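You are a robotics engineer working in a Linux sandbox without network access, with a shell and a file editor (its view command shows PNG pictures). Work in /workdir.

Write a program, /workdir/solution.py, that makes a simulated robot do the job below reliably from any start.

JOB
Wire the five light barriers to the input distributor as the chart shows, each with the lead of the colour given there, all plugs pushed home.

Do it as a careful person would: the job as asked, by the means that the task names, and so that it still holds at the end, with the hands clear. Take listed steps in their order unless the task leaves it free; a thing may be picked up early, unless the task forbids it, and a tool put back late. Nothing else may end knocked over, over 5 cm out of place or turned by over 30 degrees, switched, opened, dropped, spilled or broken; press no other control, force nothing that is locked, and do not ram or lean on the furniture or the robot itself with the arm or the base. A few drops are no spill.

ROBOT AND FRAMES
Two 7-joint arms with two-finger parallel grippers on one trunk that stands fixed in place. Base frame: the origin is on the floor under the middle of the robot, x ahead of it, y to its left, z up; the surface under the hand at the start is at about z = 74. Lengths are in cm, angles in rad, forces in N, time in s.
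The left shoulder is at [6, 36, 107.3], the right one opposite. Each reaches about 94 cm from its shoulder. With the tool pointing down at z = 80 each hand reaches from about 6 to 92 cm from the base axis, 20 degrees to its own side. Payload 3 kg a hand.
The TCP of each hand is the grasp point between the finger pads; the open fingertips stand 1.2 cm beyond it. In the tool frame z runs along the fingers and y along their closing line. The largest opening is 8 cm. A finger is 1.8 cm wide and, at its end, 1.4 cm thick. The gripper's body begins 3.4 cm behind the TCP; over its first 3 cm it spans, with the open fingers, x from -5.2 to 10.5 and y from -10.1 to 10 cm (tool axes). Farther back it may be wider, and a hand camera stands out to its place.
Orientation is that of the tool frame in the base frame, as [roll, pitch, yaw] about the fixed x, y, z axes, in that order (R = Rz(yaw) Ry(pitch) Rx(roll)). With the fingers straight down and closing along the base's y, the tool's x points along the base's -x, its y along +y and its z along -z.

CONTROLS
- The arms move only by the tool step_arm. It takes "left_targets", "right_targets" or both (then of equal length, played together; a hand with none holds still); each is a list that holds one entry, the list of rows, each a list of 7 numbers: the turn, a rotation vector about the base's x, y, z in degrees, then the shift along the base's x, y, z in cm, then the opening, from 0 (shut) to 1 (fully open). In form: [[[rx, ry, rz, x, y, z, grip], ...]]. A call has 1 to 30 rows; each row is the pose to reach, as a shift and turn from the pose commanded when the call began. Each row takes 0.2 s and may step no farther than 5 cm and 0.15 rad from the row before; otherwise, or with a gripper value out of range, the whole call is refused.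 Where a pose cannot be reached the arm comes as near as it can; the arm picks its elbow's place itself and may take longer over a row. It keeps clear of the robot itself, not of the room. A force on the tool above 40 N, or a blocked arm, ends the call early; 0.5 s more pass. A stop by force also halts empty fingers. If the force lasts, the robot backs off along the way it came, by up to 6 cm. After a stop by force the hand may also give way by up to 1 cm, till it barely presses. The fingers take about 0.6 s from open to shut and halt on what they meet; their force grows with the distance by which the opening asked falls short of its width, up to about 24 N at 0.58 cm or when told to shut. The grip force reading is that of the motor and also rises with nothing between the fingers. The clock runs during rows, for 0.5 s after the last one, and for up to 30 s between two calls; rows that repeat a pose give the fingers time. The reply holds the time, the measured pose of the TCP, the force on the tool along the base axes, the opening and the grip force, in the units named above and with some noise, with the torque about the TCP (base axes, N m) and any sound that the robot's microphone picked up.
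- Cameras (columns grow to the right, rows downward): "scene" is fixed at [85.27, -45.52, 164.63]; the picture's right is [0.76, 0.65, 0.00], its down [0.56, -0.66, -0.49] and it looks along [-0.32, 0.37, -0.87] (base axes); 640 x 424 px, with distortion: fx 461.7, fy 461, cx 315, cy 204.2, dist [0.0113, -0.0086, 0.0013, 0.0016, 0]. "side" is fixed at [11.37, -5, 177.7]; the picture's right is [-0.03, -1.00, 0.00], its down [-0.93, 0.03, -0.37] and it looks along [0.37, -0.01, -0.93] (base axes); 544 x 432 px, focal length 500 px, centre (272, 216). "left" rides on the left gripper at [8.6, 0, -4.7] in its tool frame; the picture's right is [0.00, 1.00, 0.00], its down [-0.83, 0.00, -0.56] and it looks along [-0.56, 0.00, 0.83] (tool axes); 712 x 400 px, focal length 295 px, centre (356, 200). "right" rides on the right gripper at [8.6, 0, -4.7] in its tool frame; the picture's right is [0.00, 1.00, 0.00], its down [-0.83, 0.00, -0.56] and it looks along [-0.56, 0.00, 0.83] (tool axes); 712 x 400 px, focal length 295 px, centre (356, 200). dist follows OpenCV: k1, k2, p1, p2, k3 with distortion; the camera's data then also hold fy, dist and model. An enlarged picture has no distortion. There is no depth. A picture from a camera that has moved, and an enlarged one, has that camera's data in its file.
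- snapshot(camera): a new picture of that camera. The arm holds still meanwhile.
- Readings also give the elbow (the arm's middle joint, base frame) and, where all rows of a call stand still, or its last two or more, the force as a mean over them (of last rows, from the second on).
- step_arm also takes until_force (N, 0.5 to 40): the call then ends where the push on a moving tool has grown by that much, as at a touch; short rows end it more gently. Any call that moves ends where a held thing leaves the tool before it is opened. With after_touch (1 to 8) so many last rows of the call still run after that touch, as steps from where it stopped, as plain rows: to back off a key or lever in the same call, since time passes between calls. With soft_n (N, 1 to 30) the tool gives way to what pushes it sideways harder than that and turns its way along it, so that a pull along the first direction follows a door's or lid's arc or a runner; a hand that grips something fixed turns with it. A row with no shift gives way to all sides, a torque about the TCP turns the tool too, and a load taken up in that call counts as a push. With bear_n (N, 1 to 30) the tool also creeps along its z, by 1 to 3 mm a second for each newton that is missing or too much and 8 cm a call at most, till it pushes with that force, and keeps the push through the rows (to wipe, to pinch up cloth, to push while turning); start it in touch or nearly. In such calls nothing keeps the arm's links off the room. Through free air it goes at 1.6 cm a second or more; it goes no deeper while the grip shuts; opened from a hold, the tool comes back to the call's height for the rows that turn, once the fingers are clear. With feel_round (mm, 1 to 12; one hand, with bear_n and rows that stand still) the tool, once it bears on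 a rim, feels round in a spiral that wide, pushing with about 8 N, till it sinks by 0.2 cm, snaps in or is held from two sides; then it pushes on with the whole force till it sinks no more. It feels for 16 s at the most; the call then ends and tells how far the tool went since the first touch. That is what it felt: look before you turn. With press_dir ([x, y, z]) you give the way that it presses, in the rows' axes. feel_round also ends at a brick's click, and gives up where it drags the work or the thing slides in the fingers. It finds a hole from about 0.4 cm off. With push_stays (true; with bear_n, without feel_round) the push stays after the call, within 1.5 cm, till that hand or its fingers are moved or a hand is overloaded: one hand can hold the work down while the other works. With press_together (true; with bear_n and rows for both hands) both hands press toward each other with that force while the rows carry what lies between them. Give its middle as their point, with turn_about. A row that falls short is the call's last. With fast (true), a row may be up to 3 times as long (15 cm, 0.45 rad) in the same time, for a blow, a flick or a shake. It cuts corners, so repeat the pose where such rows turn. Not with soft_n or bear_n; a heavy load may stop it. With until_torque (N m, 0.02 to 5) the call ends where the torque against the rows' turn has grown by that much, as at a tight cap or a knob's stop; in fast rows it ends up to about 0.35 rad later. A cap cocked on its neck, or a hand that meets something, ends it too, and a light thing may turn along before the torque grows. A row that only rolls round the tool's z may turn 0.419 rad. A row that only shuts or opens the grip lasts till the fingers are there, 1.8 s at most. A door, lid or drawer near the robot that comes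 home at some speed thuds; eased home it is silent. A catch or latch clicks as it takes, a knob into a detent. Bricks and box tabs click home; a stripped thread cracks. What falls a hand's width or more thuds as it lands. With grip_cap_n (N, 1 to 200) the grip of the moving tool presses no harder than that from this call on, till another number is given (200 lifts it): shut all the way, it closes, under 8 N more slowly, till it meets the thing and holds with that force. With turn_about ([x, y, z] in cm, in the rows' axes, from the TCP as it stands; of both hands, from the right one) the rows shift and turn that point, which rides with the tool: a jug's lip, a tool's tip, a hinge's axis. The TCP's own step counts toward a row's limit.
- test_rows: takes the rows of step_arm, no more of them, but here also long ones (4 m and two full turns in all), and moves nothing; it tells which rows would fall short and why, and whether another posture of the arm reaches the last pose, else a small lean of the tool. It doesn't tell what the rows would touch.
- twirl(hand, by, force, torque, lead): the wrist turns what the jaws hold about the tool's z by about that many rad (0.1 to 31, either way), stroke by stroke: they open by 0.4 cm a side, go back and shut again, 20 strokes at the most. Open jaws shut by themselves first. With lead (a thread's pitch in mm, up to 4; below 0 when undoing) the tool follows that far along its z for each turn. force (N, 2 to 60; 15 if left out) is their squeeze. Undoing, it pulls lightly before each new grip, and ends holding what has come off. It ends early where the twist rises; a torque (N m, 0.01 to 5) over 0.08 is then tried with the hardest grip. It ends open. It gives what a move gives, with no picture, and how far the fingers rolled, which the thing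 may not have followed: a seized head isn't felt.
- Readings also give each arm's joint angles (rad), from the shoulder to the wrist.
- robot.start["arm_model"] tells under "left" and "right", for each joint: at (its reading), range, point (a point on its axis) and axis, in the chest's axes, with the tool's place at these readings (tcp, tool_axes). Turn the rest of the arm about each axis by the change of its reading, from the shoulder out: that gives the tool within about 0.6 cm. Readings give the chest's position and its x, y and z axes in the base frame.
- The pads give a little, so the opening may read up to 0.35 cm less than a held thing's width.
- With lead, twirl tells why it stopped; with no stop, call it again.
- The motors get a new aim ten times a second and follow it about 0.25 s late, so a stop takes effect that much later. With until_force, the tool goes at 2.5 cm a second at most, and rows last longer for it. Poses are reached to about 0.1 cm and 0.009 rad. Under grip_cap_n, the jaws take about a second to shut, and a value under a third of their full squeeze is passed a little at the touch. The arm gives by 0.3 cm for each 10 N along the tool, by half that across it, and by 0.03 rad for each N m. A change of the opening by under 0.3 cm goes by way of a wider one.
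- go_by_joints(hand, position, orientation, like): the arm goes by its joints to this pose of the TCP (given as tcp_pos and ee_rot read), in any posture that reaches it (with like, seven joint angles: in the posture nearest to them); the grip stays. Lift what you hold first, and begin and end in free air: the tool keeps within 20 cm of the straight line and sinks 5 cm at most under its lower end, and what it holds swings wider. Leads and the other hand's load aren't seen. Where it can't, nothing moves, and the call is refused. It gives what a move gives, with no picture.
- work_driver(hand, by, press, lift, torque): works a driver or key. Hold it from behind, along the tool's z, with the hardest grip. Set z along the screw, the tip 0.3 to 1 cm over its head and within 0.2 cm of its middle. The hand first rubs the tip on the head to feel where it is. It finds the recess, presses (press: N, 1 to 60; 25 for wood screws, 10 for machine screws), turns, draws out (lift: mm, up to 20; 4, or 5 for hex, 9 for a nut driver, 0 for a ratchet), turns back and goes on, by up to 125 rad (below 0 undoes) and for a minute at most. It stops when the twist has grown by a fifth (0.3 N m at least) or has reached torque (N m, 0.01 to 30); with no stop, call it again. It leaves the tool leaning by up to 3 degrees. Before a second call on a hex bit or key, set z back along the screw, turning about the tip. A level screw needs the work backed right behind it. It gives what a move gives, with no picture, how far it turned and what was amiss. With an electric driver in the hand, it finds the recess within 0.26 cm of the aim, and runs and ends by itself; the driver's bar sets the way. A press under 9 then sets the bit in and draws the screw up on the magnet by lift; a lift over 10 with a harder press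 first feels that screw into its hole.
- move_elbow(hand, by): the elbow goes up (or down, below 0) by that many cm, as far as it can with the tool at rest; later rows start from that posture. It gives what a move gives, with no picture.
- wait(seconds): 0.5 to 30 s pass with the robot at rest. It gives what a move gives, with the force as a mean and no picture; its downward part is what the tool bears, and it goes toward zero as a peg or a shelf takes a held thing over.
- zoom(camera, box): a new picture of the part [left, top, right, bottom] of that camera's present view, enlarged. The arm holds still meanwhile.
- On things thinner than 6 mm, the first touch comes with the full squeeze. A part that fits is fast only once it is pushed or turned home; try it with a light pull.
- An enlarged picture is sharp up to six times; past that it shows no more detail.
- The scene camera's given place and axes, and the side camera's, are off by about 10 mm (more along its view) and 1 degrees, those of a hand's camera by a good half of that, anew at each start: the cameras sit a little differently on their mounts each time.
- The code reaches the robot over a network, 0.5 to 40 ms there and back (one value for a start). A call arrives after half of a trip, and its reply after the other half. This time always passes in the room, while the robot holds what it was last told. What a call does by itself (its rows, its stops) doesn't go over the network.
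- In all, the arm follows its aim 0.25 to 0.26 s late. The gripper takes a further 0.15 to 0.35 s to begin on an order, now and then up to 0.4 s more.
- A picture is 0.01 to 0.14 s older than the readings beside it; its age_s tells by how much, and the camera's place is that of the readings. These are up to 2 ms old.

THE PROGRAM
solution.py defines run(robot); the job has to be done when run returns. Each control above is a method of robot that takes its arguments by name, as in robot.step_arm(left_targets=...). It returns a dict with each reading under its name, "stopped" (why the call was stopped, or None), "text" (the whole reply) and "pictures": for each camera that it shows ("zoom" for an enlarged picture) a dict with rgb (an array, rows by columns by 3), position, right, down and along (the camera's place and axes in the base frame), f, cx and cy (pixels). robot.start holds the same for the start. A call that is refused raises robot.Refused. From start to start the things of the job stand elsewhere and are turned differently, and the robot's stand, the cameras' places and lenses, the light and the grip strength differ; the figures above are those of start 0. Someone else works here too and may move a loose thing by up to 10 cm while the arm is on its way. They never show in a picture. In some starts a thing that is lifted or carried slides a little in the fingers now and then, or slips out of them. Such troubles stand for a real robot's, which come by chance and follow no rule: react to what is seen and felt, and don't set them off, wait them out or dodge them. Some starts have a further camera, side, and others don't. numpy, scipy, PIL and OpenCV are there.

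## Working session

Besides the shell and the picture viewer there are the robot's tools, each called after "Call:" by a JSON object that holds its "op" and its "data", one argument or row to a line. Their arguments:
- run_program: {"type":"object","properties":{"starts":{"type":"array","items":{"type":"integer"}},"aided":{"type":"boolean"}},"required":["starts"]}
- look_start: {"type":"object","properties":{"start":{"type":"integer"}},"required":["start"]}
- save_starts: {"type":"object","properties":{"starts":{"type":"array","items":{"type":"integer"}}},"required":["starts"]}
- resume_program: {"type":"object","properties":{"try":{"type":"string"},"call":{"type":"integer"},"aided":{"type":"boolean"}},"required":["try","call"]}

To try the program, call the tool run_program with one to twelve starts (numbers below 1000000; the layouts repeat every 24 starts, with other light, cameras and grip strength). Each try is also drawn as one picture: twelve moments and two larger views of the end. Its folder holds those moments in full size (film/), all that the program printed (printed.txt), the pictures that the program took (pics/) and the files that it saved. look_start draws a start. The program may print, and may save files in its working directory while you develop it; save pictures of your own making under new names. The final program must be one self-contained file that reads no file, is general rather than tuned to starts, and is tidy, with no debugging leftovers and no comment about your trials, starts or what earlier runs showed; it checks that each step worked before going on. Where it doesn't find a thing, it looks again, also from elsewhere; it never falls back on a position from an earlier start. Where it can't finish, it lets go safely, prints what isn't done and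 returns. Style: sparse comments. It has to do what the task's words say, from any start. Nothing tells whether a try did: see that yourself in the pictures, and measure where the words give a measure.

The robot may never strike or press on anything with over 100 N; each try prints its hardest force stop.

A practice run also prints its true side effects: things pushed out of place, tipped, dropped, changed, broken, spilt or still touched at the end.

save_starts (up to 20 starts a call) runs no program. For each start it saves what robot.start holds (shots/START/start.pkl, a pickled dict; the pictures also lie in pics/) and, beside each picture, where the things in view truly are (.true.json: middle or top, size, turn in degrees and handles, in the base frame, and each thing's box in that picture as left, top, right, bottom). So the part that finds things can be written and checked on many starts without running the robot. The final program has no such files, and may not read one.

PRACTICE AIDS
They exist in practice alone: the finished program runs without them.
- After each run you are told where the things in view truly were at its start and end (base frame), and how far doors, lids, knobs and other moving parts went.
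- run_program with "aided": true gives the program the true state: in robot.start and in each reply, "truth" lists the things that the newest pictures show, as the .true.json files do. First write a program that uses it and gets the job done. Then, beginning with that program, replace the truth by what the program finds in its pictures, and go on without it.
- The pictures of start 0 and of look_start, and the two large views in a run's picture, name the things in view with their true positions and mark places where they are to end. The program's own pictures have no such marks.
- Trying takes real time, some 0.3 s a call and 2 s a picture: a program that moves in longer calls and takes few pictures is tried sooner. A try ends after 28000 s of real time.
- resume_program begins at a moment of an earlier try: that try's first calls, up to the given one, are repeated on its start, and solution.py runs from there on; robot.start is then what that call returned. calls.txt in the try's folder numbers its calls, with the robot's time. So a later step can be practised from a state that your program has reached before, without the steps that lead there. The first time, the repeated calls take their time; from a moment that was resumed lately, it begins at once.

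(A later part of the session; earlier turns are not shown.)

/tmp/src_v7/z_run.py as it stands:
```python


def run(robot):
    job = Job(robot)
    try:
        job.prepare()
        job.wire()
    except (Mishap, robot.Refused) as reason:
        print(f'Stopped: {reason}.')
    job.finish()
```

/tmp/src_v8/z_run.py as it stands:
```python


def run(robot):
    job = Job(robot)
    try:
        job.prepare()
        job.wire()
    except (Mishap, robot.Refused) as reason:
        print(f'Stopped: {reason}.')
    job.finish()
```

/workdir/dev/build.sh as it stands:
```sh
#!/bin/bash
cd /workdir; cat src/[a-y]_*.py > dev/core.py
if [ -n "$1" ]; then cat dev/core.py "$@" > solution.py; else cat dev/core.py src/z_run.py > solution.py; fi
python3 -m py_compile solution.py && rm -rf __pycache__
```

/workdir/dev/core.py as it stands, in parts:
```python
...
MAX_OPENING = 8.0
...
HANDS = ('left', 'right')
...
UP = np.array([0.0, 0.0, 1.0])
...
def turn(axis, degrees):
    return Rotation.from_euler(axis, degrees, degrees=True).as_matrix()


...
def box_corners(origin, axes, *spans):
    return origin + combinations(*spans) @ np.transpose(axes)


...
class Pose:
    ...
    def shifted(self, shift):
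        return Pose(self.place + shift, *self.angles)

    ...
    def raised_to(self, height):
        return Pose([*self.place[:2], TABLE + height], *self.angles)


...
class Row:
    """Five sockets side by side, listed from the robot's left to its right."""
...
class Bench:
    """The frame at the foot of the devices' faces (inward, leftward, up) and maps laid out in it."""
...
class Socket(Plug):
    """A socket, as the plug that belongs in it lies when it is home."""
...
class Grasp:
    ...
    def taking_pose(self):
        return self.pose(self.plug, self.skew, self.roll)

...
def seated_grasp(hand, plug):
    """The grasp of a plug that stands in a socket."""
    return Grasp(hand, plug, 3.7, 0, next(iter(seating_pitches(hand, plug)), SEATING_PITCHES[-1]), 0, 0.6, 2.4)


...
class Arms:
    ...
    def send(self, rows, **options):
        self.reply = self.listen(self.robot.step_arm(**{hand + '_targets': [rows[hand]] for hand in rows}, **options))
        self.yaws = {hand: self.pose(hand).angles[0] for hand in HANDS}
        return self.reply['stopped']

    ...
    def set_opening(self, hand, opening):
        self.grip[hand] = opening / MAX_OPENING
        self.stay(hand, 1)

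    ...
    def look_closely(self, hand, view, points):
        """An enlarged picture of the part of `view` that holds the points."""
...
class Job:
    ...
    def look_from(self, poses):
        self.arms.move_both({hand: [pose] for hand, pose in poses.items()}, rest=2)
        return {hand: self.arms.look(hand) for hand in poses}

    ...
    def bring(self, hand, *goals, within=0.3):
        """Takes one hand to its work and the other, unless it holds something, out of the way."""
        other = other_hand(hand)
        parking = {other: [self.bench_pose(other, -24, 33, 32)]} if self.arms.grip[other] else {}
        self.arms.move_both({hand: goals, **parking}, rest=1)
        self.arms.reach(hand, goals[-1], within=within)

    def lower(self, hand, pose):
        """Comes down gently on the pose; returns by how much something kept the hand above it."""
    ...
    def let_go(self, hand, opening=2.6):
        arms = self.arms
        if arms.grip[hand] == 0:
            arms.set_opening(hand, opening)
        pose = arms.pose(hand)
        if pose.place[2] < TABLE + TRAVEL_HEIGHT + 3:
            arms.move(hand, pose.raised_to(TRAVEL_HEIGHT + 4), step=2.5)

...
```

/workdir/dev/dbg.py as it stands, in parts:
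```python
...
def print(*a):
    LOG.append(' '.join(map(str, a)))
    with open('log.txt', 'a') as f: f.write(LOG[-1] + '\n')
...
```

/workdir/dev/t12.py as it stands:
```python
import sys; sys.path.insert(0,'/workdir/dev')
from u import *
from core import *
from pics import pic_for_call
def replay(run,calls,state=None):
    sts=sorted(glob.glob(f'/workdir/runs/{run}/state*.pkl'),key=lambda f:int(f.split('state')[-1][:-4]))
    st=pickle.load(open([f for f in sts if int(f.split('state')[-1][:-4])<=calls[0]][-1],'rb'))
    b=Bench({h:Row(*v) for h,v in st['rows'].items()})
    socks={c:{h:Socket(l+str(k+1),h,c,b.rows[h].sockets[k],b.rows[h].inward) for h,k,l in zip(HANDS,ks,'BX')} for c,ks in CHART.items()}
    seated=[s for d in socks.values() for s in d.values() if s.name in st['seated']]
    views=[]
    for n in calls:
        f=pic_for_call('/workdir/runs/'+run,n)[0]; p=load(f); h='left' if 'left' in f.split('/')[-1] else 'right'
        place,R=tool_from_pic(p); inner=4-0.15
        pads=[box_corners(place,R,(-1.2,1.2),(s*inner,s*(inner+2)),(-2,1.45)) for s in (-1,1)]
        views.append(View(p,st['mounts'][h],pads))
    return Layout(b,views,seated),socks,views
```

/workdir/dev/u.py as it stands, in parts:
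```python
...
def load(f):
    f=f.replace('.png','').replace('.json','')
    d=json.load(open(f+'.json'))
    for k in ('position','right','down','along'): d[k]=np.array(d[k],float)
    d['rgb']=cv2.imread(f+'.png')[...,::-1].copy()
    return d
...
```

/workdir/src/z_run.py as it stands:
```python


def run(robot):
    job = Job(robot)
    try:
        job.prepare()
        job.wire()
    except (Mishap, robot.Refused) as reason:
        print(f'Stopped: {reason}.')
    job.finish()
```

Call:
{"op": "run_program", "data": {
  "starts": [104,70,71,72,73,74],
  "aided": false
}}

```text
start 104: the program ran to its end; ended at 792 s after 459 calls; force stops 0; side effects: none; picture: runs/030_start104/film.png
truly, at the start (base frame, cm): yellow lead middle [58.9, 6.8, 74.3]; yellow plug middle [57.5, 34.4, 74.7], turned 3.0 degrees; yellow plug middle [60.0, -20.8, 74.7], turned -177.0 degrees; green lead middle [71.6, -4.1, 74.3]; green plug middle [74.2, 23.4, 74.7], turned -6.0 degrees; green plug middle [71.3, -31.7, 74.7], turned -175.0 degrees; blue lead middle [54.9, 9.1, 74.3]; blue plug middle [53.6, 36.7, 74.7], turned 2.0 degrees; blue plug middle [55.8, -18.5, 74.7], turned -178.0 degrees; red lead middle [70.3, 8.4, 74.4]; red plug middle [68.7, 36.0, 74.7], turned -176.0 degrees; red plug middle [72.8, -19.0, 74.7], turned 3.0 degrees; black lead middle [64.8, -1.2, 74.3]; black plug middle [63.6, 26.4, 74.7], turned 2.0 degrees; black plug middle [65.8, -28.8, 74.7], turned -178.0 degrees
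truly, at the end (base frame, cm): yellow lead middle [62.1, 5.8, 75.8]; yellow plug middle [73.7, 24.0, 78.2], turned -90.0 degrees; yellow plug middle [73.6, -9.2, 78.2], turned -92.0 degrees; green lead middle [62.4, 0.4, 76.2]; green plug middle [73.7, 19.0, 78.2], turned -89.0 degrees; green plug middle [73.6, -17.6, 78.2], turned -91.0 degrees; blue lead middle [60.0, 1.7, 75.7]; blue plug middle [73.6, 14.0, 78.2], turned -79.0 degrees; blue plug middle [73.6, -5.0, 78.2], turned -91.0 degrees; red lead middle [61.2, -6.6, 75.7]; red plug middle [73.6, 9.0, 78.2], turned -83.0 degrees; red plug middle [73.6, -21.8, 78.2], turned -92.0 degrees; black lead middle [61.5, -3.1, 75.8]; black plug middle [73.7, 4.0, 78.2], turned 90.0 degrees; black plug middle [73.6, -13.4, 78.2], turned -90.0 degrees
black>lay yellow>lay red<spread green>spread blue<lay | seats 10 pushes 10 rakes 0 leant 0
All ten plugs are home.

start 70: the program ran to its end; ended at 676 s after 387 calls; force stops 0; side effects: none; picture: runs/030_start70/film.png
truly, at the start (base frame, cm): yellow lead middle [58.9, -9.5, 74.3]; yellow plug middle [57.5, 18.1, 74.7], turned 3.0 degrees; yellow plug middle [60.0, -37.1, 74.7], turned -177.0 degrees; green lead middle [70.1, 5.5, 74.3]; green plug middle [73.5, 32.9, 74.7], turned -8.0 degrees; green plug middle [67.4, -22.0, 74.7], turned 179.0 degrees; blue lead middle [52.3, -10.0, 74.3]; blue plug middle [49.3, 17.5, 74.7], turned 4.0 degrees; blue plug middle [55.1, -37.6, 74.7], turned -172.0 degrees; red lead middle [64.8, -8.4, 74.3]; red plug middle [62.9, 19.2, 74.7], turned 4.0 degrees; red plug middle [66.4, -36.0, 74.7], turned -177.0 degrees; black lead middle [55.0, 1.2, 74.3]; black plug middle [55.2, 28.7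, 74.7], turned 0.0 degrees; black plug middle [55.2, -26.3, 74.7], turned -173.0 degrees
truly, at the end (base frame, cm): yellow lead middle [62.0, 5.3, 75.9]; yellow plug middle [73.7, 24.0, 78.2], turned -90.0 degrees; yellow plug middle [73.6, -9.2, 78.2], turned 88.0 degrees; green lead middle [62.5, 0.5, 75.7]; green plug middle [73.7, 19.0, 78.2], turned -90.0 degrees; green plug middle [73.6, -17.6, 78.2], turned 106.0 degrees; blue lead middle [60.1, 1.3, 75.9]; blue plug middle [73.7, 14.0, 78.2], turned -89.0 degrees; blue plug middle [73.6, -5.0, 78.2], turned 101.0 degrees; red lead middle [61.8, -4.6, 76.0]; red plug middle [73.6, 9.0, 78.2], turned 91.0 degrees; red plug middle [73.6, -21.8, 78.2], turned 89.0 degrees; black lead middle [60.9, -0.4, 75.8]; black plug middle [73.6, 4.0, 78.2], turned -90.0 degrees; black plug middle [73.6, -13.4, 78.2], turned -91.0 degrees
yellow<lay blue>lay red<lay green<spread | seats 10 pushes 10 rakes 0 leant 0
All ten plugs are home.

start 71: the program ran to its end; ended at 679 s after 393 calls; force stops 0; side effects: none; picture: runs/030_start71/film.png
truly, at the start (base frame, cm): yellow lead middle [58.8, -2.8, 74.3]; yellow plug middle [58.9, 24.8, 74.7], turned -1.0 degrees; yellow plug middle [58.3, -30.5, 74.7], turned 179.0 degrees; green lead middle [70.9, -6.4, 74.3]; green plug middle [72.2, 21.0, 74.7], turned -16.0 degrees; green plug middle [71.0, -34.0, 74.7], turned -177.0 degrees; blue lead middle [48.4, 2.5, 74.3]; blue plug middle [48.0, 30.2, 74.7], turned 0.0 degrees; blue plug middle [48.5, -25.1, 74.7], turned -180.0 degrees; red lead middle [70.2, 8.2, 74.4]; red plug middle [74.3, 34.6, 74.7], turned -178.0 degrees; red plug middle [73.3, -17.0, 74.7], turned 31.0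 degrees; black lead middle [54.6, 2.1, 74.3]; black plug middle [55.1, 29.7, 74.7], turned -1.0 degrees; black plug middle [53.7, -25.6, 74.7], turned 179.0 degrees
truly, at the end (base frame, cm): yellow lead middle [62.4, 5.0, 76.1]; yellow plug middle [73.7, 24.0, 78.2], turned -90.0 degrees; yellow plug middle [73.6, -9.2, 78.2], turned -89.0 degrees; green lead middle [62.6, 0.4, 75.8]; green plug middle [73.6, 19.0, 78.2], turned -91.0 degrees; green plug middle [73.6, -17.6, 78.2], turned -90.0 degrees; blue lead middle [59.5, 3.5, 76.1]; blue plug middle [73.7, 14.0, 78.2], turned -90.0 degrees; blue plug middle [73.6, -5.0, 78.2], turned -90.0 degrees; red lead middle [61.2, -7.1, 75.7]; red plug middle [73.7, 9.0, 78.2], turned -89.0 degrees; red plug middle [73.6, -21.8, 78.2], turned -90.0 degrees; black lead middle [59.7, -1.7, 75.9]; black plug middle [73.6, 4.0, 78.2], turned -90.0 degrees; black plug middle [73.6, -13.4, 78.2], turned -91.0 degrees
blue>lay red<spread green>spread | seats 10 pushes 10 rakes 0 leant 0
All ten plugs are home.

start 72: the program ran to its end; ended at 752 s after 422 calls; force stops 1, the hardest at 40 N; side effects: none; picture: runs/030_start72/film.png
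truly, at the start (base frame, cm): yellow lead middle [49.6, -2.3, 74.4]; yellow plug middle [49.5, 24.9, 74.7], turned 3.0 degrees; yellow plug middle [48.2, -29.6, 74.7], turned -178.0 degrees; green lead middle [60.8, -14.4, 74.3]; green plug middle [59.2, 13.2, 74.7], turned -3.0 degrees; green plug middle [63.3, -41.9, 74.7], turned -178.0 degrees; blue lead middle [40.1, -14.9, 74.3]; blue plug middle [39.7, 12.7, 74.7], turned 0.0 degrees; blue plug middle [40.2, -42.6, 74.7], turned -180.0 degrees; red lead middle [62.6, 4.7, 74.3]; red plug middle [62.8, 32.4, 74.7], turned 179.0 degrees; red plug middle [62.5, -22.9, 74.7], turned -3.0 degrees; black lead middle [50.2, -8.5, 74.3]; black plug middle [45.5, 18.7, 74.7], turned 9.0 degrees; black plug middle [53.8, -35.8, 74.7], turned -171.0 degrees; wiring chart middle [86.1, -2.7, 87.3], turned -91.0 degrees
truly, at the end (base frame, cm): yellow lead middle [52.2, 0.7, 76.0]; yellow plug middle [63.6, 19.0, 78.2], turned -93.0 degrees; yellow plug middle [63.6, -14.2, 78.2], turned -92.0 degrees; green lead middle [52.5, -4.3, 76.1]; green plug middle [63.6, 14.0, 78.2], turned -94.0 degrees; green plug middle [63.6, -22.6, 78.2], turned -91.0 degrees; blue lead middle [49.8, -3.4, 75.9]; blue plug middle [63.7, 9.0, 78.2], turned -89.0 degrees; blue plug middle [63.6, -10.0, 78.2], turned 92.0 degrees; red lead middle [51.1, -10.5, 75.7]; red plug middle [63.6, 4.0, 78.2], turned -88.0 degrees; red plug middle [63.6, -26.8, 78.2], turned -91.0 degrees; black lead middle [51.0, -8.3, 75.8]; black plug middle [63.6, -1.0, 78.2], turned -22.0 degrees; black plug middle [63.6, -18.4, 78.2], turned -90.0 degrees
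blue<lay green>spread red<spread yellow<lay | seats 10 pushes 10 rakes 0 leant 0
All ten plugs are home.

start 73: the program ran to its end; ended at 647 s after 373 calls; force stops 0; side effects: none; picture: runs/030_start73/film.png
truly, at the start (base frame, cm): yellow lead middle [67.9, -13.0, 74.4]; yellow plug middle [62.3, 14.1, 74.7], turned 6.0 degrees; yellow plug middle [73.4, -40.1, 74.7], turned -169.0 degrees; green lead middle [72.7, 2.6, 74.3]; green plug middle [73.0, 30.3, 74.7], turned -1.0 degrees; green plug middle [72.1, -25.0, 74.7], turned 179.0 degrees; blue lead middle [54.0, -10.4, 74.3]; blue plug middle [53.8, 17.2, 74.7], turned 0.0 degrees; blue plug middle [53.8, -38.1, 74.7], turned -180.0 degrees; red lead middle [67.9, -14.9, 74.3]; red plug middle [68.8, 12.3, 74.7], turned 7.0 degrees; red plug middle [66.7, -42.2, 74.7], turned 179.0 degrees; black lead middle [59.5, -4.1, 74.3]; black plug middle [57.8, 23.5, 74.7], turned 3.0 degrees; black plug middle [60.9, -31.7, 74.7], turned -177.0 degrees
truly, at the end (base frame, cm): yellow lead middle [67.8, -0.3, 75.9]; yellow plug middle [78.6, 19.0, 78.2], turned -90.0 degrees; yellow plug middle [78.6, -14.2, 78.2], turned -90.0 degrees; green lead middle [67.8, -5.4, 75.7]; green plug middle [78.6, 14.0, 78.2], turned -88.0 degrees; green plug middle [78.6, -22.6, 78.2], turned -91.0 degrees; blue lead middle [66.5, -1.4, 76.0]; blue plug middle [78.6, 9.0, 78.2], turned 91.0 degrees; blue plug middle [78.6, -10.0, 78.2], turned -92.0 degrees; red lead middle [68.1, -8.7, 75.5]; red plug middle [78.6, 4.0, 78.2], turned -90.0 degrees; red plug middle [78.6, -26.8, 78.2], turned 99.0 degrees; black lead middle [64.7, -6.6, 75.9]; black plug middle [78.6, -1.0, 78.2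], turned -88.0 degrees; black plug middle [78.6, -18.4, 78.2], turned -92.0 degrees
blue<lay green<spread red<lay | seats 10 pushes 10 rakes 0 leant 0
All ten plugs are home.

start 74: the program ran to its end; ended at 766 s after 447 calls; force stops 0; side effects: none; picture: runs/030_start74/film.png
truly, at the start (base frame, cm): yellow lead middle [57.7, 8.1, 74.3]; yellow plug middle [58.4, 35.6, 74.7], turned 0.0 degrees; yellow plug middle [58.0, -19.5, 74.7], turned -179.0 degrees; green lead middle [69.9, 6.5, 74.3]; green plug middle [69.6, 34.2, 74.7], turned 0.0 degrees; green plug middle [69.8, -21.1, 74.7], turned -180.0 degrees; blue lead middle [50.4, -9.8, 74.3]; blue plug middle [48.6, 17.8, 74.7], turned 3.0 degrees; blue plug middle [51.9, -37.4, 74.7], turned -177.0 degrees; red lead middle [61.3, -13.0, 74.3]; red plug middle [62.1, 14.2, 74.7], turned 3.0 degrees; red plug middle [59.4, -40.3, 74.7], turned -179.0 degrees; black lead middle [59.5, -0.5, 74.5]; black plug middle [53.3, 26.2, 74.7], turned 2.0 degrees; black plug middle [64.9, -27.2, 74.7], turned 176.0 degrees
truly, at the end (base frame, cm): yellow lead middle [61.8, 6.5, 75.8]; yellow plug middle [73.7, 24.0, 78.2], turned -90.0 degrees; yellow plug middle [73.6, -9.2, 78.2], turned -92.0 degrees; green lead middle [62.4, 0.3, 76.0]; green plug middle [73.6, 19.0, 78.2], turned -90.0 degrees; green plug middle [73.6, -17.6, 78.2], turned -90.0 degrees; blue lead middle [59.6, 2.1, 76.0]; blue plug middle [73.7, 14.0, 78.2], turned -90.0 degrees; blue plug middle [73.6, -5.0, 78.2], turned -93.0 degrees; red lead middle [62.4, -3.5, 75.8]; red plug middle [73.7, 9.0, 78.2], turned 91.0 degrees; red plug middle [73.6, -21.8, 78.2], turned -89.0 degrees; black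 lead middle [59.3, -5.5, 75.9]; black plug middle [73.6, 4.0, 78.2], turned -89.0 degrees; black plug middle [73.6, -13.4, 78.2], turned -90.0 degrees
black>lay red<lay blue<lay green<spread blue>lay green>lay | seats 10 pushes 10 rakes 0 leant 0
Trying again: the fingers did not close on the lead.
All ten plugs are home.
```

```bash
cd /workdir && grep -h "STOP\|PRESS" runs/030_*/log.txt | cut -c1-140; (cd dev; python gapcal.py 030); grep -n -B6 -A6 -i "40 N\|force on the tool rose\|above\|overload" runs/030_start72/log.txt | cut -c1-250 | head -60; grep -c thud runs/030_*/log.txt
```

```text
   STOP X2 True extra 0.09 side [ 0.01 -0.06] [-1.1, 0.6, 1.3] [-18.0, -3.0, 5.0] w 1.35
   STOP B1 True extra 0.06 side [-0.02 -0.08] [-0.5, -0.4, -0.3] [-16.7, 1.8, 2.5] w 1.34
   STOP B3 True extra 0.04 side [-0.01 -0.09] [-1.3, 0.0, 0.2] [-17.1, 3.4, 4.0] w 1.36
   STOP X1 True extra 0.06 side [ 0.04 -0.07] [-1.8, 0.6, -0.5] [-17.4, -4.1, 2.7] w 1.37
   STOP X4 True extra 0.04 side [ 0.01 -0.05] [-1.6, 0.4, -0.5] [-18.0, -2.3, 5.2] w 1.37
   STOP B2 True extra 0.05 side [ 0.   -0.11] [0.4, 0.0, -0.6] [-18.3, 3.0, 4.8] w 1.33
   STOP B4 True extra 0.04 side [-0.04 -0.09] [-0.7, -1.4, 0.4] [-18.8, 4.1, 4.8] w 1.37
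   STOP X5 True extra 0.06 side [ 0.01 -0.07] [-0.8, -0.3, -0.3] [-20.7, -2.3, 5.1] w 1.4
   STOP B5 True extra 0.04 side [-0.02 -0.05] [-1.2, -0.4, 0.1] [-18.2, 4.0, 5.0] w 1.39
   STOP X3 True extra 0.08 side [ 0.01 -0.09] [-1.6, 0.1, -0.5] [-15.9, -3.2, 3.0] w 1.4
   STOP X4 True extra 0.05 side [-0.02 -0.05] [0.0, 0.2, -0.1] [-18.1, -3.6, 3.2] w 1.36
   STOP B2 True extra 0.03 side [ 0.   -0.03] [-0.5, 0.0, -0.8] [-17.7, 2.1, 6.1] w 1.36
   STOP X1 True extra 0.03 side [ 0.   -0.08] [-0.8, -1.0, 0.3] [-17.4, -4.8, 4.6] w 1.37
   STOP B3 True extra 0.01 side [-0.01 -0.01] [-1.1, 0.4, 1.2] [-19.9, 3.6, 5.7] w 1.37
   STOP X3 True extra 0.02 side [ 0.02 -0.01] [0.4, 1.1, 1.0] [-16.7, -1.6, 4.5] w 1.38
   STOP B5 True extra 0.03 side [-0.01 -0.05] [-2.0, -0.6, -0.1] [-19.5, 4.2, 5.6] w 1.37
   STOP B4 True extra 0.02 side [-0.01 -0.02] [0.1, -0.2, -0.3] [-19.6, 3.6, 6.8] w 1.33
   STOP X5 True extra 0.01 side [ 0.   -0.01] [-0.2, 0.0, -0.6] [-14.8, -1.8, 3.3] w 1.35
   STOP X2 True extra 0.03 side [ 0.01 -0.09] [-0.8, -0.4, -0.7] [-16.8, -3.3, 3.7] w 1.36
   STOP B1 True extra 0.03 side [ 0.   -0.04] [-0.2, -0.8, -0.2] [-18.4, 1.0, 4.4] w 1.37
   STOP B4 True extra 0.02 side [-0.01 -0.02] [0.3, -1.0, -0.5] [-17.6, 4.1, 4.3] w 1.36
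   STOP X5 True extra 0.03 side [ 0.   -0.03] [-1.6, -0.2, 0.1] [-18.9, -1.0, 5.2] w 1.35
   STOP B3 True extra 0.02 side [-0.02 -0.02] [-0.3, -0.6, -0.4] [-17.0, 3.3, 5.4] w 1.37
   STOP X3 True extra 0.01 side [0.   0.01] [-0.3, -0.4, -1.2] [-20.5, -3.2, 5.9] w 1.34
   STOP B5 True extra 0.01 side [-0.02  0.  ] [-0.4, -0.4, -0.2] [-18.6, 3.7, 5.8] w 1.37
   STOP X4 True extra 0.01 side [0.01 0.  ] [-2.1, 0.2, 0.4] [-16.7, -2.1, 4.9] w 1.32
   STOP X1 True extra 0.01 side [0.01 0.  ] [-1.7, 0.3, -0.1] [-16.9, -3.0, 5.1] w 1.38
   STOP B2 True extra 0.01 side [-0.01 -0.01] [-0.2, 0.2, -0.4] [-18.6, 2.7, 5.8] w 1.34
   STOP X2 True extra 0.01 side [ 0.01 -0.01] [-1.3, -0.3, 0.8] [-20.6, -3.9, 6.0] w 1.34
   STOP B1 True extra 0.02 side [-0.01 -0.05] [0.1, -0.6, 0.1] [-20.0, 1.4, 6.6] w 1.39
   STOP B4 True extra 0.02 side [-0.02  0.01] [-0.7, -0.1, -1.0] [-16.9, 3.6, 5.5] w 1.35
   STOP X5 True extra 0.01 side [0.   0.01] [-1.7, 0.1, -0.4] [-17.7, -0.6, 5.7] w 1.37
   STOP X1 True extra 0.01 side [0. 0.] [-0.7, -0.7, -0.4] [-17.2, -2.6, 5.6] w 1.39
   STOP B3 True extra 0.02 side [-0.01  0.  ] [-1.1, 0.8, 0.1] [-17.6, 3.6, 4.8] w 1.38
   STOP X2 True extra 0.01 side [-0.01 -0.01] [-0.6, -0.4, -1.8] [-17.1, -2.6, 4.8] w 1.38
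   STOP X4 True extra 0.01 side [ 0.01 -0.02] [-0.4, -0.4, -0.6] [-18.3, -1.1, 5.2] w 1.37
   STOP B5 True extra 0.02 side [-0.01 -0.04] [0.9, -0.2, -1.0] [-20.8, 6.7, 5.8] w 1.4
   STOP X3 True extra 0.01 side [0. 0.] [0.3, 0.4, 0.5] [-18.3, -2.5, 5.8] w 1.35
   STOP B2 True extra 0.02 side [-0.02  0.  ] [-1.4, 0.6, 0.0] [-18.7, 3.5, 6.1] w 1.32
   STOP B1 True extra 0.08 side [-0.01 -0.04] [-0.2, 0.6, -0.6] [-19.5, 1.0, 5.3] w 1.37
   STOP X4 True extra 0.01 side [0.01 0.01] [0.0, 0.3, -0.9] [-18.3, -0.5, 4.3] w 1.38
   STOP B2 True extra 0.01 side [-0.01  0.02] [-1.4, 0.1, 1.0] [-16.9, 1.3, 4.6] w 1.36
   STOP X1 True extra 0.01 side [ 0.01 -0.02] [-0.5, 0.4, -0.3] [-17.9, -3.2, 5.7] w 1.39
   STOP X3 True extra 0.02 side [0.02 0.02] [0.7, 0.1, -0.9] [-18.3, -1.8, 4.6] w 1.32
   STOP B5 True extra 0.01 side [-0.01  0.01] [-1.5, 0.2, -0.4] [-17.4, 5.5, 4.3] w 1.34
   STOP X2 True extra 0.01 side [ 0.01 -0.01] [-1.2, -0.3, 1.4] [-17.2, -1.7, 4.7] w 1.37
   STOP B1 True extra 0.02 side [-0.01  0.  ] [0.1, 0.3, -0.2] [-15.4, 1.3, 3.4] w 1.38
   STOP X5 True extra 0.01 side [0. 0.] [-0.7, 0.3, -0.8] [-17.0, -1.3, 6.3] w 1.33
   STOP B4 True extra 0.02 side [-0.02 -0.02] [-1.9, -0.2, -1.6] [-16.7, 4.1, 4.3] w 1.33
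   STOP B3 True extra 0.04 side [ 0.01 -0.06] [-1.4, -0.6, -0.2] [-17.1, 3.2, 4.8] w 1.36
   STOP X2 True extra 0.03 side [ 0.   -0.02] [-0.9, 0.1, 1.6] [-18.5, -4.1, 4.6] w 1.36
   STOP B5 True extra 0.03 side [-0.01 -0.05] [-2.2, 1.9, -0.5] [-18.7, 4.5, 4.6] w 1.38
   STOP X3 True extra 0.01 side [ 0.01 -0.01] [-1.2, 0.3, -0.4] [-18.9, -3.3, 5.1] w 1.36
   STOP X1 True extra 0.03 side [ 0.01 -0.04] [-0.8, -0.2, 0.1] [-18.4, -5.0, 5.7] w 1.36
   STOP B3 True extra 0.03 side [-0.01 -0.03] [-0.7, 0.3, -0.7] [-18.4, 3.5, 5.3] w 1.37
   STOP B1 True extra 0.02 side [ 0.   -0.01] [-1.6, -0.1, 0.0] [-16.9, 1.4, 5.2] w 1.37
   STOP B2 True extra 0.03 side [-0.01 -0.03] [-1.9, 0.6, 0.5] [-17.4, 1.5, 4.0] w 1.36
   STOP X4 True extra 0.06 side [ 0.01 -0.09] [-1.4, 0.5, 0.6] [-17.0, -2.2, 2.3] w 1.37
   STOP X5 True extra 0.05 side [ 0.   -0.11] [-2.3, 0.3, -0.6] [-20.1, -0.8, 4.8] w 1.34
   STOP B4 True extra 0.04 side [ 0.   -0.06] [0.5, 0.9, -0.4] [-18.7, 4.1, 5.3] w 1.36
30_start104  0.01 -0.03 -0.01  0.01 -0.01  0.01  0.05 -0.01 -0.01 -0.03 | face err  0.00  0.04 z 78.22 78.13
030_start70 -0.01 -0.01 -0.01  0.01  0.01 -0.05  0.01 -0.03 -0.05 -0.05 | face err  0.07 -0.13 z 78.21 78.10
030_start71  0.01 -0.05  0.03 -0.03 -0.05  0.05  0.03  0.01 -0.01  0.01 | face err -0.01 -0.03 z 78.20 78.14
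030_start72  0.01 -0.05 -0.01  0.01  0.01  0.13  0.09  0.03  0.01  0.03 | face err  0.00 -0.02 z 78.16 78.05
030_start73  0.03 -0.01 -0.01 -0.01 -0.01  0.03  0.05  0.09  0.03  0.01 | face err -0.07  0.12 z 78.16 78.03
030_start74  0.05 -0.03  0.01  0.05  0.05  0.19  0.07 -0.01 -0.03 -0.03 | face err  0.09 -0.11 z 78.17 78.05
mean         0.02 -0.03  0.00  0.01  0.00  0.06  0.05  0.01 -0.01 -0.01 all 0.010 sd 0.044
runs/030_start104/log.txt:0
runs/030_start70/log.txt:0
runs/030_start71/log.txt:0
runs/030_start72/log.txt:0
runs/030_start73/log.txt:0
runs/030_start74/log.txt:0
```

```bash
cd /workdir && cut -c1-260 runs/030_start72/log.txt | grep -v "STOP\|as much as w" | head -120; cd dev; python - <<'E'
import glob,cv2,numpy as np
ims=[]
for d in ('030_start74','030_start72','030_start73'):
    f=sorted(glob.glob('/workdir/runs/%s/pics/*_right.png'%d))[-1]
    ims.append(cv2.resize(cv2.imread(f)[70:190,200:520],None,fx=4,fy=4,interpolation=cv2.INTER_CUBIC))
cv2.imwrite('/workdir/view/m.png',np.vstack(ims))
E
```

```text
SURVEY #30 t=20 bla(-11,-30,-81|0.80) bla(-19,22,99|0.79) blu(-25,-37,-89|0.82) blu(-25,16,90|0.77) gre(-2,-36,-88|0.79) gre(-6,17,88|0.78) red(-2,-17,-94|0.85) red(-2,36,89|0.74) yel(-17,-24,-88|0.85) yel(-15,29,93|0.81) 
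   close #33 (-25.3 16.5 0.8) from (-24.4 16.2 19.5)
STEP 1.6 blue/left/lay  (-25.3 16.4 0.8) s3.7 k-10 p0 r0 d0.68 c0.8 to (-23.0 27.8 1.5) 88
SURVEY #52 t=55 bla(-11,-30,-81|0.80) bla(-19,22,99|0.79) blu(-25,-25,-92|0.86) blu(-23,28,87|0.82) gre(-2,-36,-88|0.80) gre(-6,17,88|0.76) red(-2,-17,-94|0.86) red(-2,36,90|0.73) yel(-17,-24,-88|0.85) yel(-16,29,94|0.81) 
   close #55 (-1.7 -36.1 0.8) from (-4.0 -36.3 19.0)
STEP 3.7 green/right/spread  (-1.7 -36.2 0.8) s3.5 k0 p0 r0 d0.68 c0.1 tow (-19.9 -18.2 28.0)>(-27.0 -36.0 28.0) rest (-12.3 0.9 0.8)
   close #70 (-12.3 0.9 0.8) from (-11.3 0.7 19.5)
   second (-12.0 3.1 0.8) yaw 61 s3.5 k0 p0 r0 d0.96 c1.5
SURVEY #98 t=132 bla(-11,-30,-81|0.80) bla(-19,22,99|0.79) blu(-25,-25,-92|0.87) blu(-23,28,88|0.82) gre(-21,-20,-99|0.84) gre(-12,32,80|0.75) red(-2,-17,-94|0.83) red(-2,36,90|0.73) yel(-17,-24,-86|0.86) yel(-15,29,95|0.81) 
   close #101 (-2.3 36.0 0.8) from (-3.1 34.8 19.5)
STEP 4.3 red/left/spread  (-2.2 36.1 0.8) s3.5 k180 p0 r0 d0.68 c0.6 tow (-16.8 11.5 36.0)>(-27.0 32.0 36.0) rest (-11.8 1.5 0.8)
   close #120 (-11.8 1.5 0.8) from (-11.8 1.3 18.9)
   second (-13.1 0.0 0.8) yaw -58 s3.5 k0 p0 r0 d0.96 c1.5
   #136 l ['until_force'] [39.98, 17.42, 75.62] [0.3, 0.6, 0.8] 1.37 in row 11 (left hand): the force on the tool changed by as much as  []
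   lower #137 left 0.25
SURVEY #147 t=208 bla(-11,-30,-81|0.79) bla(-19,22,99|0.78) blu(-25,-25,-92|0.85) blu(-23,28,89|0.83) gre(-21,-20,-99|0.83) gre(-12,32,80|0.77) red(-23,-31,-89|0.84) red(-25,22,90|0.78) yel(-17,-24,-90|0.85) yel(-15,29,95|0.82) 
   close #150 (-25.2 22.0 0.8) from (-24.2 21.9 19.5)
STEP 12.8 red/left/seat B4 (-25.1 22.0 0.8) s3.7 k-10 p0 r0 d0.96 c1.8
   push #166 True sank 1.13 off [0.08 0.1  0.08] w 1.35 pitch 0.0
SURVEY #171 t=254 bla(-11,-30,-82|0.80) bla(-19,23,99|0.79) blu(-25,-25,-92|0.86) blu(-23,28,83|0.82) gre(-21,-20,-100|0.83) gre(-12,32,80|0.75) red(-23,-32,-91|0.83) yel(-17,-24,-91|0.85) yel(-15,29,95|0.81) 
   close #175 (-22.9 -32.1 0.8) from (-22.8 -32.2 19.0)
STEP 11.6 red/right/seat X5 (-22.9 -32.1 0.8) s3.7 k0 p0 r0 d0.68 c0.0
   push #188 True sank 1.22 off [-0.17 -0.02  0.21] w 1.37 pitch 0.0
SURVEY #193 t=300 bla(-11,-30,-82|0.79) bla(-19,23,99|0.78) blu(-25,-25,-92|0.85) blu(-23,28,84|0.82) gre(-21,-20,-99|0.83) gre(-12,32,80|0.75) yel(-17,-24,-90|0.86) yel(-15,29,95|0.83) 
   close #196 (-24.8 -25.1 0.8) from (-24.8 -25.4 19.0)
STEP 13.5 blue/right/seat X1 (-24.8 -25.1 0.8) s3.7 k0 p0 r0 d0.68 c0.0
   push #213 True sank 1.30 off [-0.09 -0.15  0.12] w 1.39 pitch 0.0
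SURVEY #218 t=353 bla(-11,-30,-81|0.78) bla(-19,23,99|0.78) blu(-23,28,79|0.83) gre(-21,-20,-100|0.82) gre(-12,32,81|0.75) yel(-17,-24,-90|0.86) yel(-15,29,95|0.83) 
   close #221 (-22.6 27.7 0.8) from (-21.7 27.4 19.6)
STEP 12.2 blue/left/seat B3 (-22.6 27.7 0.8) s3.4 k0 p0 r0 d0.68 c0.2
   push #238 True sank 1.15 off [-0.    0.08  0.09] w 1.38 pitch 0.0
SURVEY #243 t=402 bla(-11,-30,-82|0.80) bla(-19,23,99|0.78) gre(-21,-20,-99|0.83) gre(-12,32,80|0.76) yel(-17,-24,-90|0.84) yel(-15,29,95|0.82) 
   close #246 (-16.7 -24.2 0.8) from (-16.7 -24.5 19.0)
STEP 17.5 yellow/right/seat X2 (-16.8 -24.2 0.8) s3.7 k0 p0 r0 d0.68 c0.0
   push #264 True sank 1.34 off [-0.11 -0.09  0.07] w 1.38 pitch 0.0
SURVEY #269 t=451 bla(-11,-30,-81|0.81) bla(-19,23,98|0.79) gre(-21,-20,-96|0.83) gre(-12,32,80|0.74) yel(-16,27,95|0.82) 
   close #272 (-21.0 -20.0 0.8) from (-20.9 -20.4 19.0)
STEP 14.0 green/right/seat X4 (-21.0 -20.0 0.8) s3.7 k0 p0 r0 d0.68 c0.2
   push #289 True sank 1.33 off [-0.19 -0.09  0.2 ] w 1.37 pitch 0.0
SURVEY #294 t=498 bla(-11,-30,-82|0.81) bla(-19,23,98|0.78) gre(-12,26,80|0.78) yel(-16,27,94|0.81) 
   close #297 (-19.3 22.5 0.8) from (-18.2 22.2 19.5)
STEP 16.3 black/left/seat B5 (-19.2 22.5 0.8) s3.7 k-10 p0 r0 d0.68 c0.6
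   push #316 True sank 1.16 off [-0.08  0.07 -0.1 ] w 1.4 pitch 0.0
SURVEY #321 t=550 bla(-12,-28,-88|0.80) gre(-12,26,80|0.78) yel(-15,27,90|0.81) 
   close #325 (-12.2 -27.8 0.8) from (-12.2 -28.1 19.0)
STEP 15.2 black/right/seat X3 (-12.1 -27.9 0.8) s3.7 k0 p0 r0 d0.68 c0.0
   push #341 True sank 1.30 off [-0.09 -0.09  0.09] w 1.35 pitch 0.0
SURVEY #346 t=600 gre(-12,26,79|0.79) yel(-15,27,88|0.83) 
   close #349 (-15.5 27.0 0.8) from (-14.5 26.8 19.5)
STEP 24.1 yellow/left/lay  (-15.4 27.0 0.8) s1.9 k-140 p12 r0 d0.68 c6.8 to (-17.1 29.4 1.5) -87
   #356 l [] [49.7, 23.73, 75.41] [-0.6, 0.0, 0.2] 1.36 in row 1 (left hand): the force on the tool passed its limit at 40  []
SURVEY #369 t=643 gre(-10,26,81|0.78) yel(-17,28,114|0.82) 
   close #373 (-10.2 26.4 0.8) from (-9.2 26.3 19.6)
   close #376 (-16.9 28.4 0.8) from (-16.0 28.3 19.5)
STEP 13.9 green/left/seat B2 (-10.1 26.4 0.8) s3.7 k0 p0 r-8 d0.96 c1.5
   push #394 True sank 1.19 off [-0.07  0.19  0.09] w 1.32 pitch 0.0
SURVEY #399 t=699 yel(-17,29,109|0.82) 
   close #402 (-16.9 29.1 0.8) from (-15.9 28.9 19.6)
STEP 11.6 yellow/left/seat B1 (-16.8 29.1 0.8) s3.7 k-10 p0 r0 d0.68 c0.6
   push #416 True sank 1.25 off [-0.26  0.2   0.18] w 1.37 pitch 0.0
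GAPS #421 B1 0.01 B2 0.05 B3 0.01 B4 0.01 B5 0.01 X2 0.09 X4 0.01 X1 0.13 X5 0.03 X3 0.03 | least q 0.57
All ten plugs are home.
```

View /workdir/view/m.png

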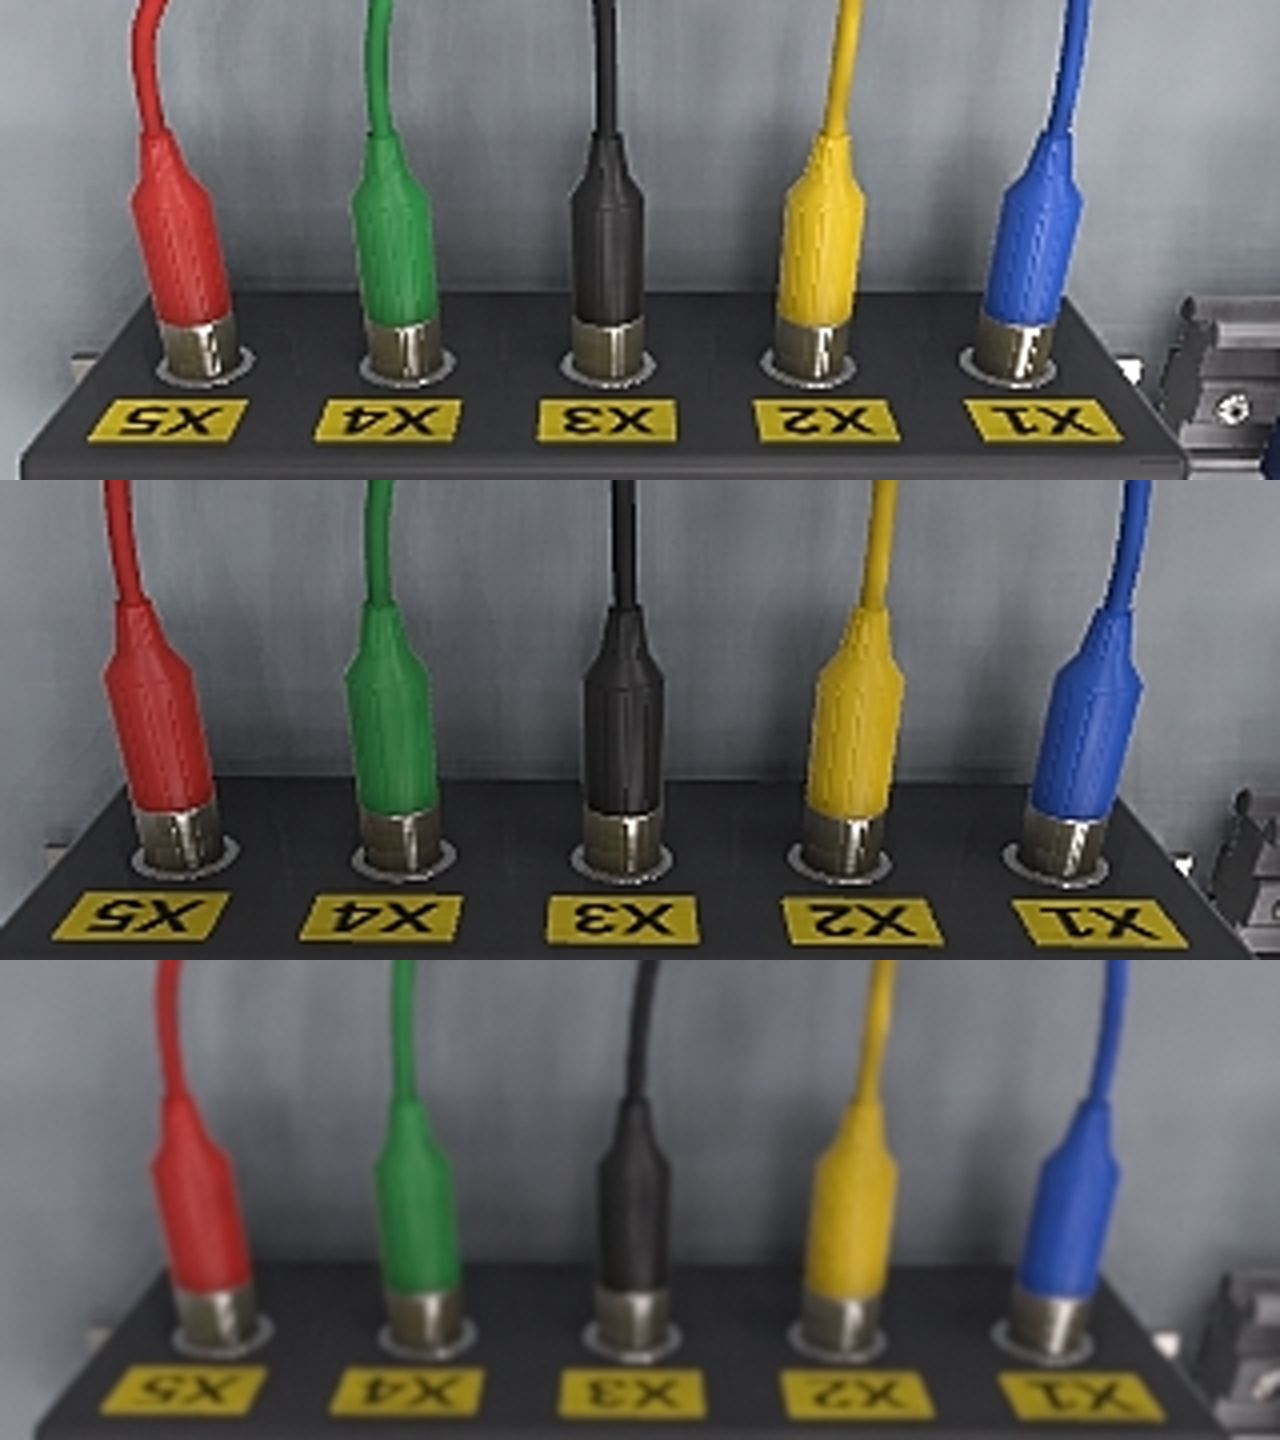

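```bash
cd /workdir && tail -2 runs/030_start104/calls.txt && ls runs/030_start104/state* | tail -1 && python - <<'E'
import pickle,glob
st=pickle.load(open(sorted(glob.glob('/workdir/runs/030_start104/state*.pkl'))[-1],'rb'))
v=repr(dict(rows={h:([float(x) for x in r[0]],float(r[1]),float(r[2])) for h,r in st['rows'].items()},mounts={h:m.tolist() for h,m in st['mounts'].items()}))
open('/workdir/dev/latch2.py','w').write('''

STATE = %s


def run(robot):
    job = Job(robot)
    arms = job.arms
    arms.mounts = {h: np.array(m) for h, m in STATE['mounts'].items()}
    rows = {h: Row(*v) for h, v in STATE['rows'].items()}
    job.bench = arms.bench = Bench(rows)
    out = open('log.txt', 'w')

    def pictures(tag):
        arms.grip = dict.fromkeys(HANDS, 1.0)
        for back, aside in ((2, 0), (4, 3)):
            views = job.look_from({hand: Pose(row.centre + job.bench.axes @ [-back, aside, 17], row.yaw) for hand, row in rows.items()})
            for hand, view in views.items():
                row = rows[hand]
                arms.look_closely(hand, view, box_corners(row.centre, turn('z', row.yaw), (-6, 1), (-2 * row.pitch - 2, 2 * row.pitch + 2), (-1, 1)))
        print('pictures', tag, file=out, flush=True)

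    def probe(hand, k, back):
        socket = Socket('X', hand, 'red', rows[hand].sockets[k], rows[hand].inward)
        grasp = seated_grasp(hand, socket)
        pose = grasp.taking_pose()
        arms.grip[hand] = grasp.opening / MAX_OPENING
        job.bring(hand, pose.shifted(-4 * socket.direction).raised_to(12), pose.shifted(3 * UP))
        job.lower(hand, pose)
        arms.set_opening(hand, 0)
        x0, trace = arms.pose(hand).place[0], []
        for i in range(24):
            arms.send({hand: [[0, 0, 0, 0.06, 0, 0, 0]] * 3})
            f = -arms.reply[hand + '_ft_force'][0]
            trace.append('%%.2f@%%.0f' %% (arms.pose(hand).place[0] - x0, f))
            if f > 14:
                break
        x1 = arms.pose(hand).place[0]
        if back:
            for i in range(40):
                arms.send({hand: [[0, 0, 0, -0.04, 0, 0, 0]] * 3})
                if x1 - arms.pose(hand).place[0] > back:
                    break
            for i in range(20):
                if arms.reply[hand + '_ft_force'][0] < 2:
                    break
                arms.send({hand: [[0, 0, 0, 0.04, 0, 0, 0]] * 3})
        print(hand, k, ' '.join(trace), '| left out by %%.2f' %% (x1 - arms.pose(hand).place[0]), file=out, flush=True)
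        job.let_go(hand)

    pictures('before')
    for hand in HANDS:
        for k in range(5):
            probe(hand, k, 0)
    pictures('after')
    for hand in HANDS:
        for k in range(5):
            probe(hand, k, (0.08, 0.12, 0.2)[(k + (hand == 'left')) %% 3])
    pictures('pulled')
''' % v)
E
dev/build.sh dev/latch2.py
```

```text
458 789.0 s snapshot
459 791.8 s step_arm
runs/030_start104/state455.pkl
```

Call:
{"op": "resume_program", "data": {
  "try": "runs/030_start104",
  "call": 459,
  "aided": false
}}

```text
start 104: the program ran to its end; ended at 1500 s after 623 calls; force stops 0; side effects: none; picture: runs/031_start104/film.png
truly, at the start (base frame, cm): yellow lead middle [58.9, 6.8, 74.3]; yellow plug middle [57.5, 34.4, 74.7], turned 3.0 degrees; yellow plug middle [60.0, -20.8, 74.7], turned -177.0 degrees; green lead middle [71.6, -4.1, 74.3]; green plug middle [74.2, 23.4, 74.7], turned -6.0 degrees; green plug middle [71.3, -31.7, 74.7], turned -175.0 degrees; blue lead middle [54.9, 9.1, 74.3]; blue plug middle [53.6, 36.7, 74.7], turned 2.0 degrees; blue plug middle [55.8, -18.5, 74.7], turned -178.0 degrees; red lead middle [70.3, 8.4, 74.4]; red plug middle [68.7, 36.0, 74.7], turned -176.0 degrees; red plug middle [72.8, -19.0, 74.7], turned 3.0 degrees; black lead middle [64.8, -1.2, 74.3]; black plug middle [63.6, 26.4, 74.7], turned 2.0 degrees; black plug middle [65.8, -28.8, 74.7], turned -178.0 degrees
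truly, at the end (base frame, cm): yellow lead middle [61.9, 5.8, 75.9]; yellow plug middle [73.5, 24.0, 78.2], turned -88.0 degrees; yellow plug middle [73.5, -9.2, 78.2], turned -90.0 degrees; green lead middle [62.2, 0.4, 76.2]; green plug middle [73.4, 19.0, 78.2], turned -89.0 degrees; green plug middle [73.5, -17.6, 78.2], turned -91.0 degrees; blue lead middle [59.9, 1.7, 75.7]; blue plug middle [73.5, 14.0, 78.2], turned -80.0 degrees; blue plug middle [73.6, -5.0, 78.2], turned -89.0 degrees; red lead middle [61.1, -6.5, 75.8]; red plug middle [73.4, 9.0, 78.2], turned -98.0 degrees; red plug middle [73.4, -21.8, 78.2], turned -92.0 degrees; black lead middle [61.3, -3.1, 75.8]; black plug middle [73.4, 4.0, 78.2], turned 86.0 degrees; black plug middle [73.4, -13.4, 78.2], turned -91.0 degrees; wiring chart middle [102.9, 1.8, 87.3], turned -92.0 degrees
```

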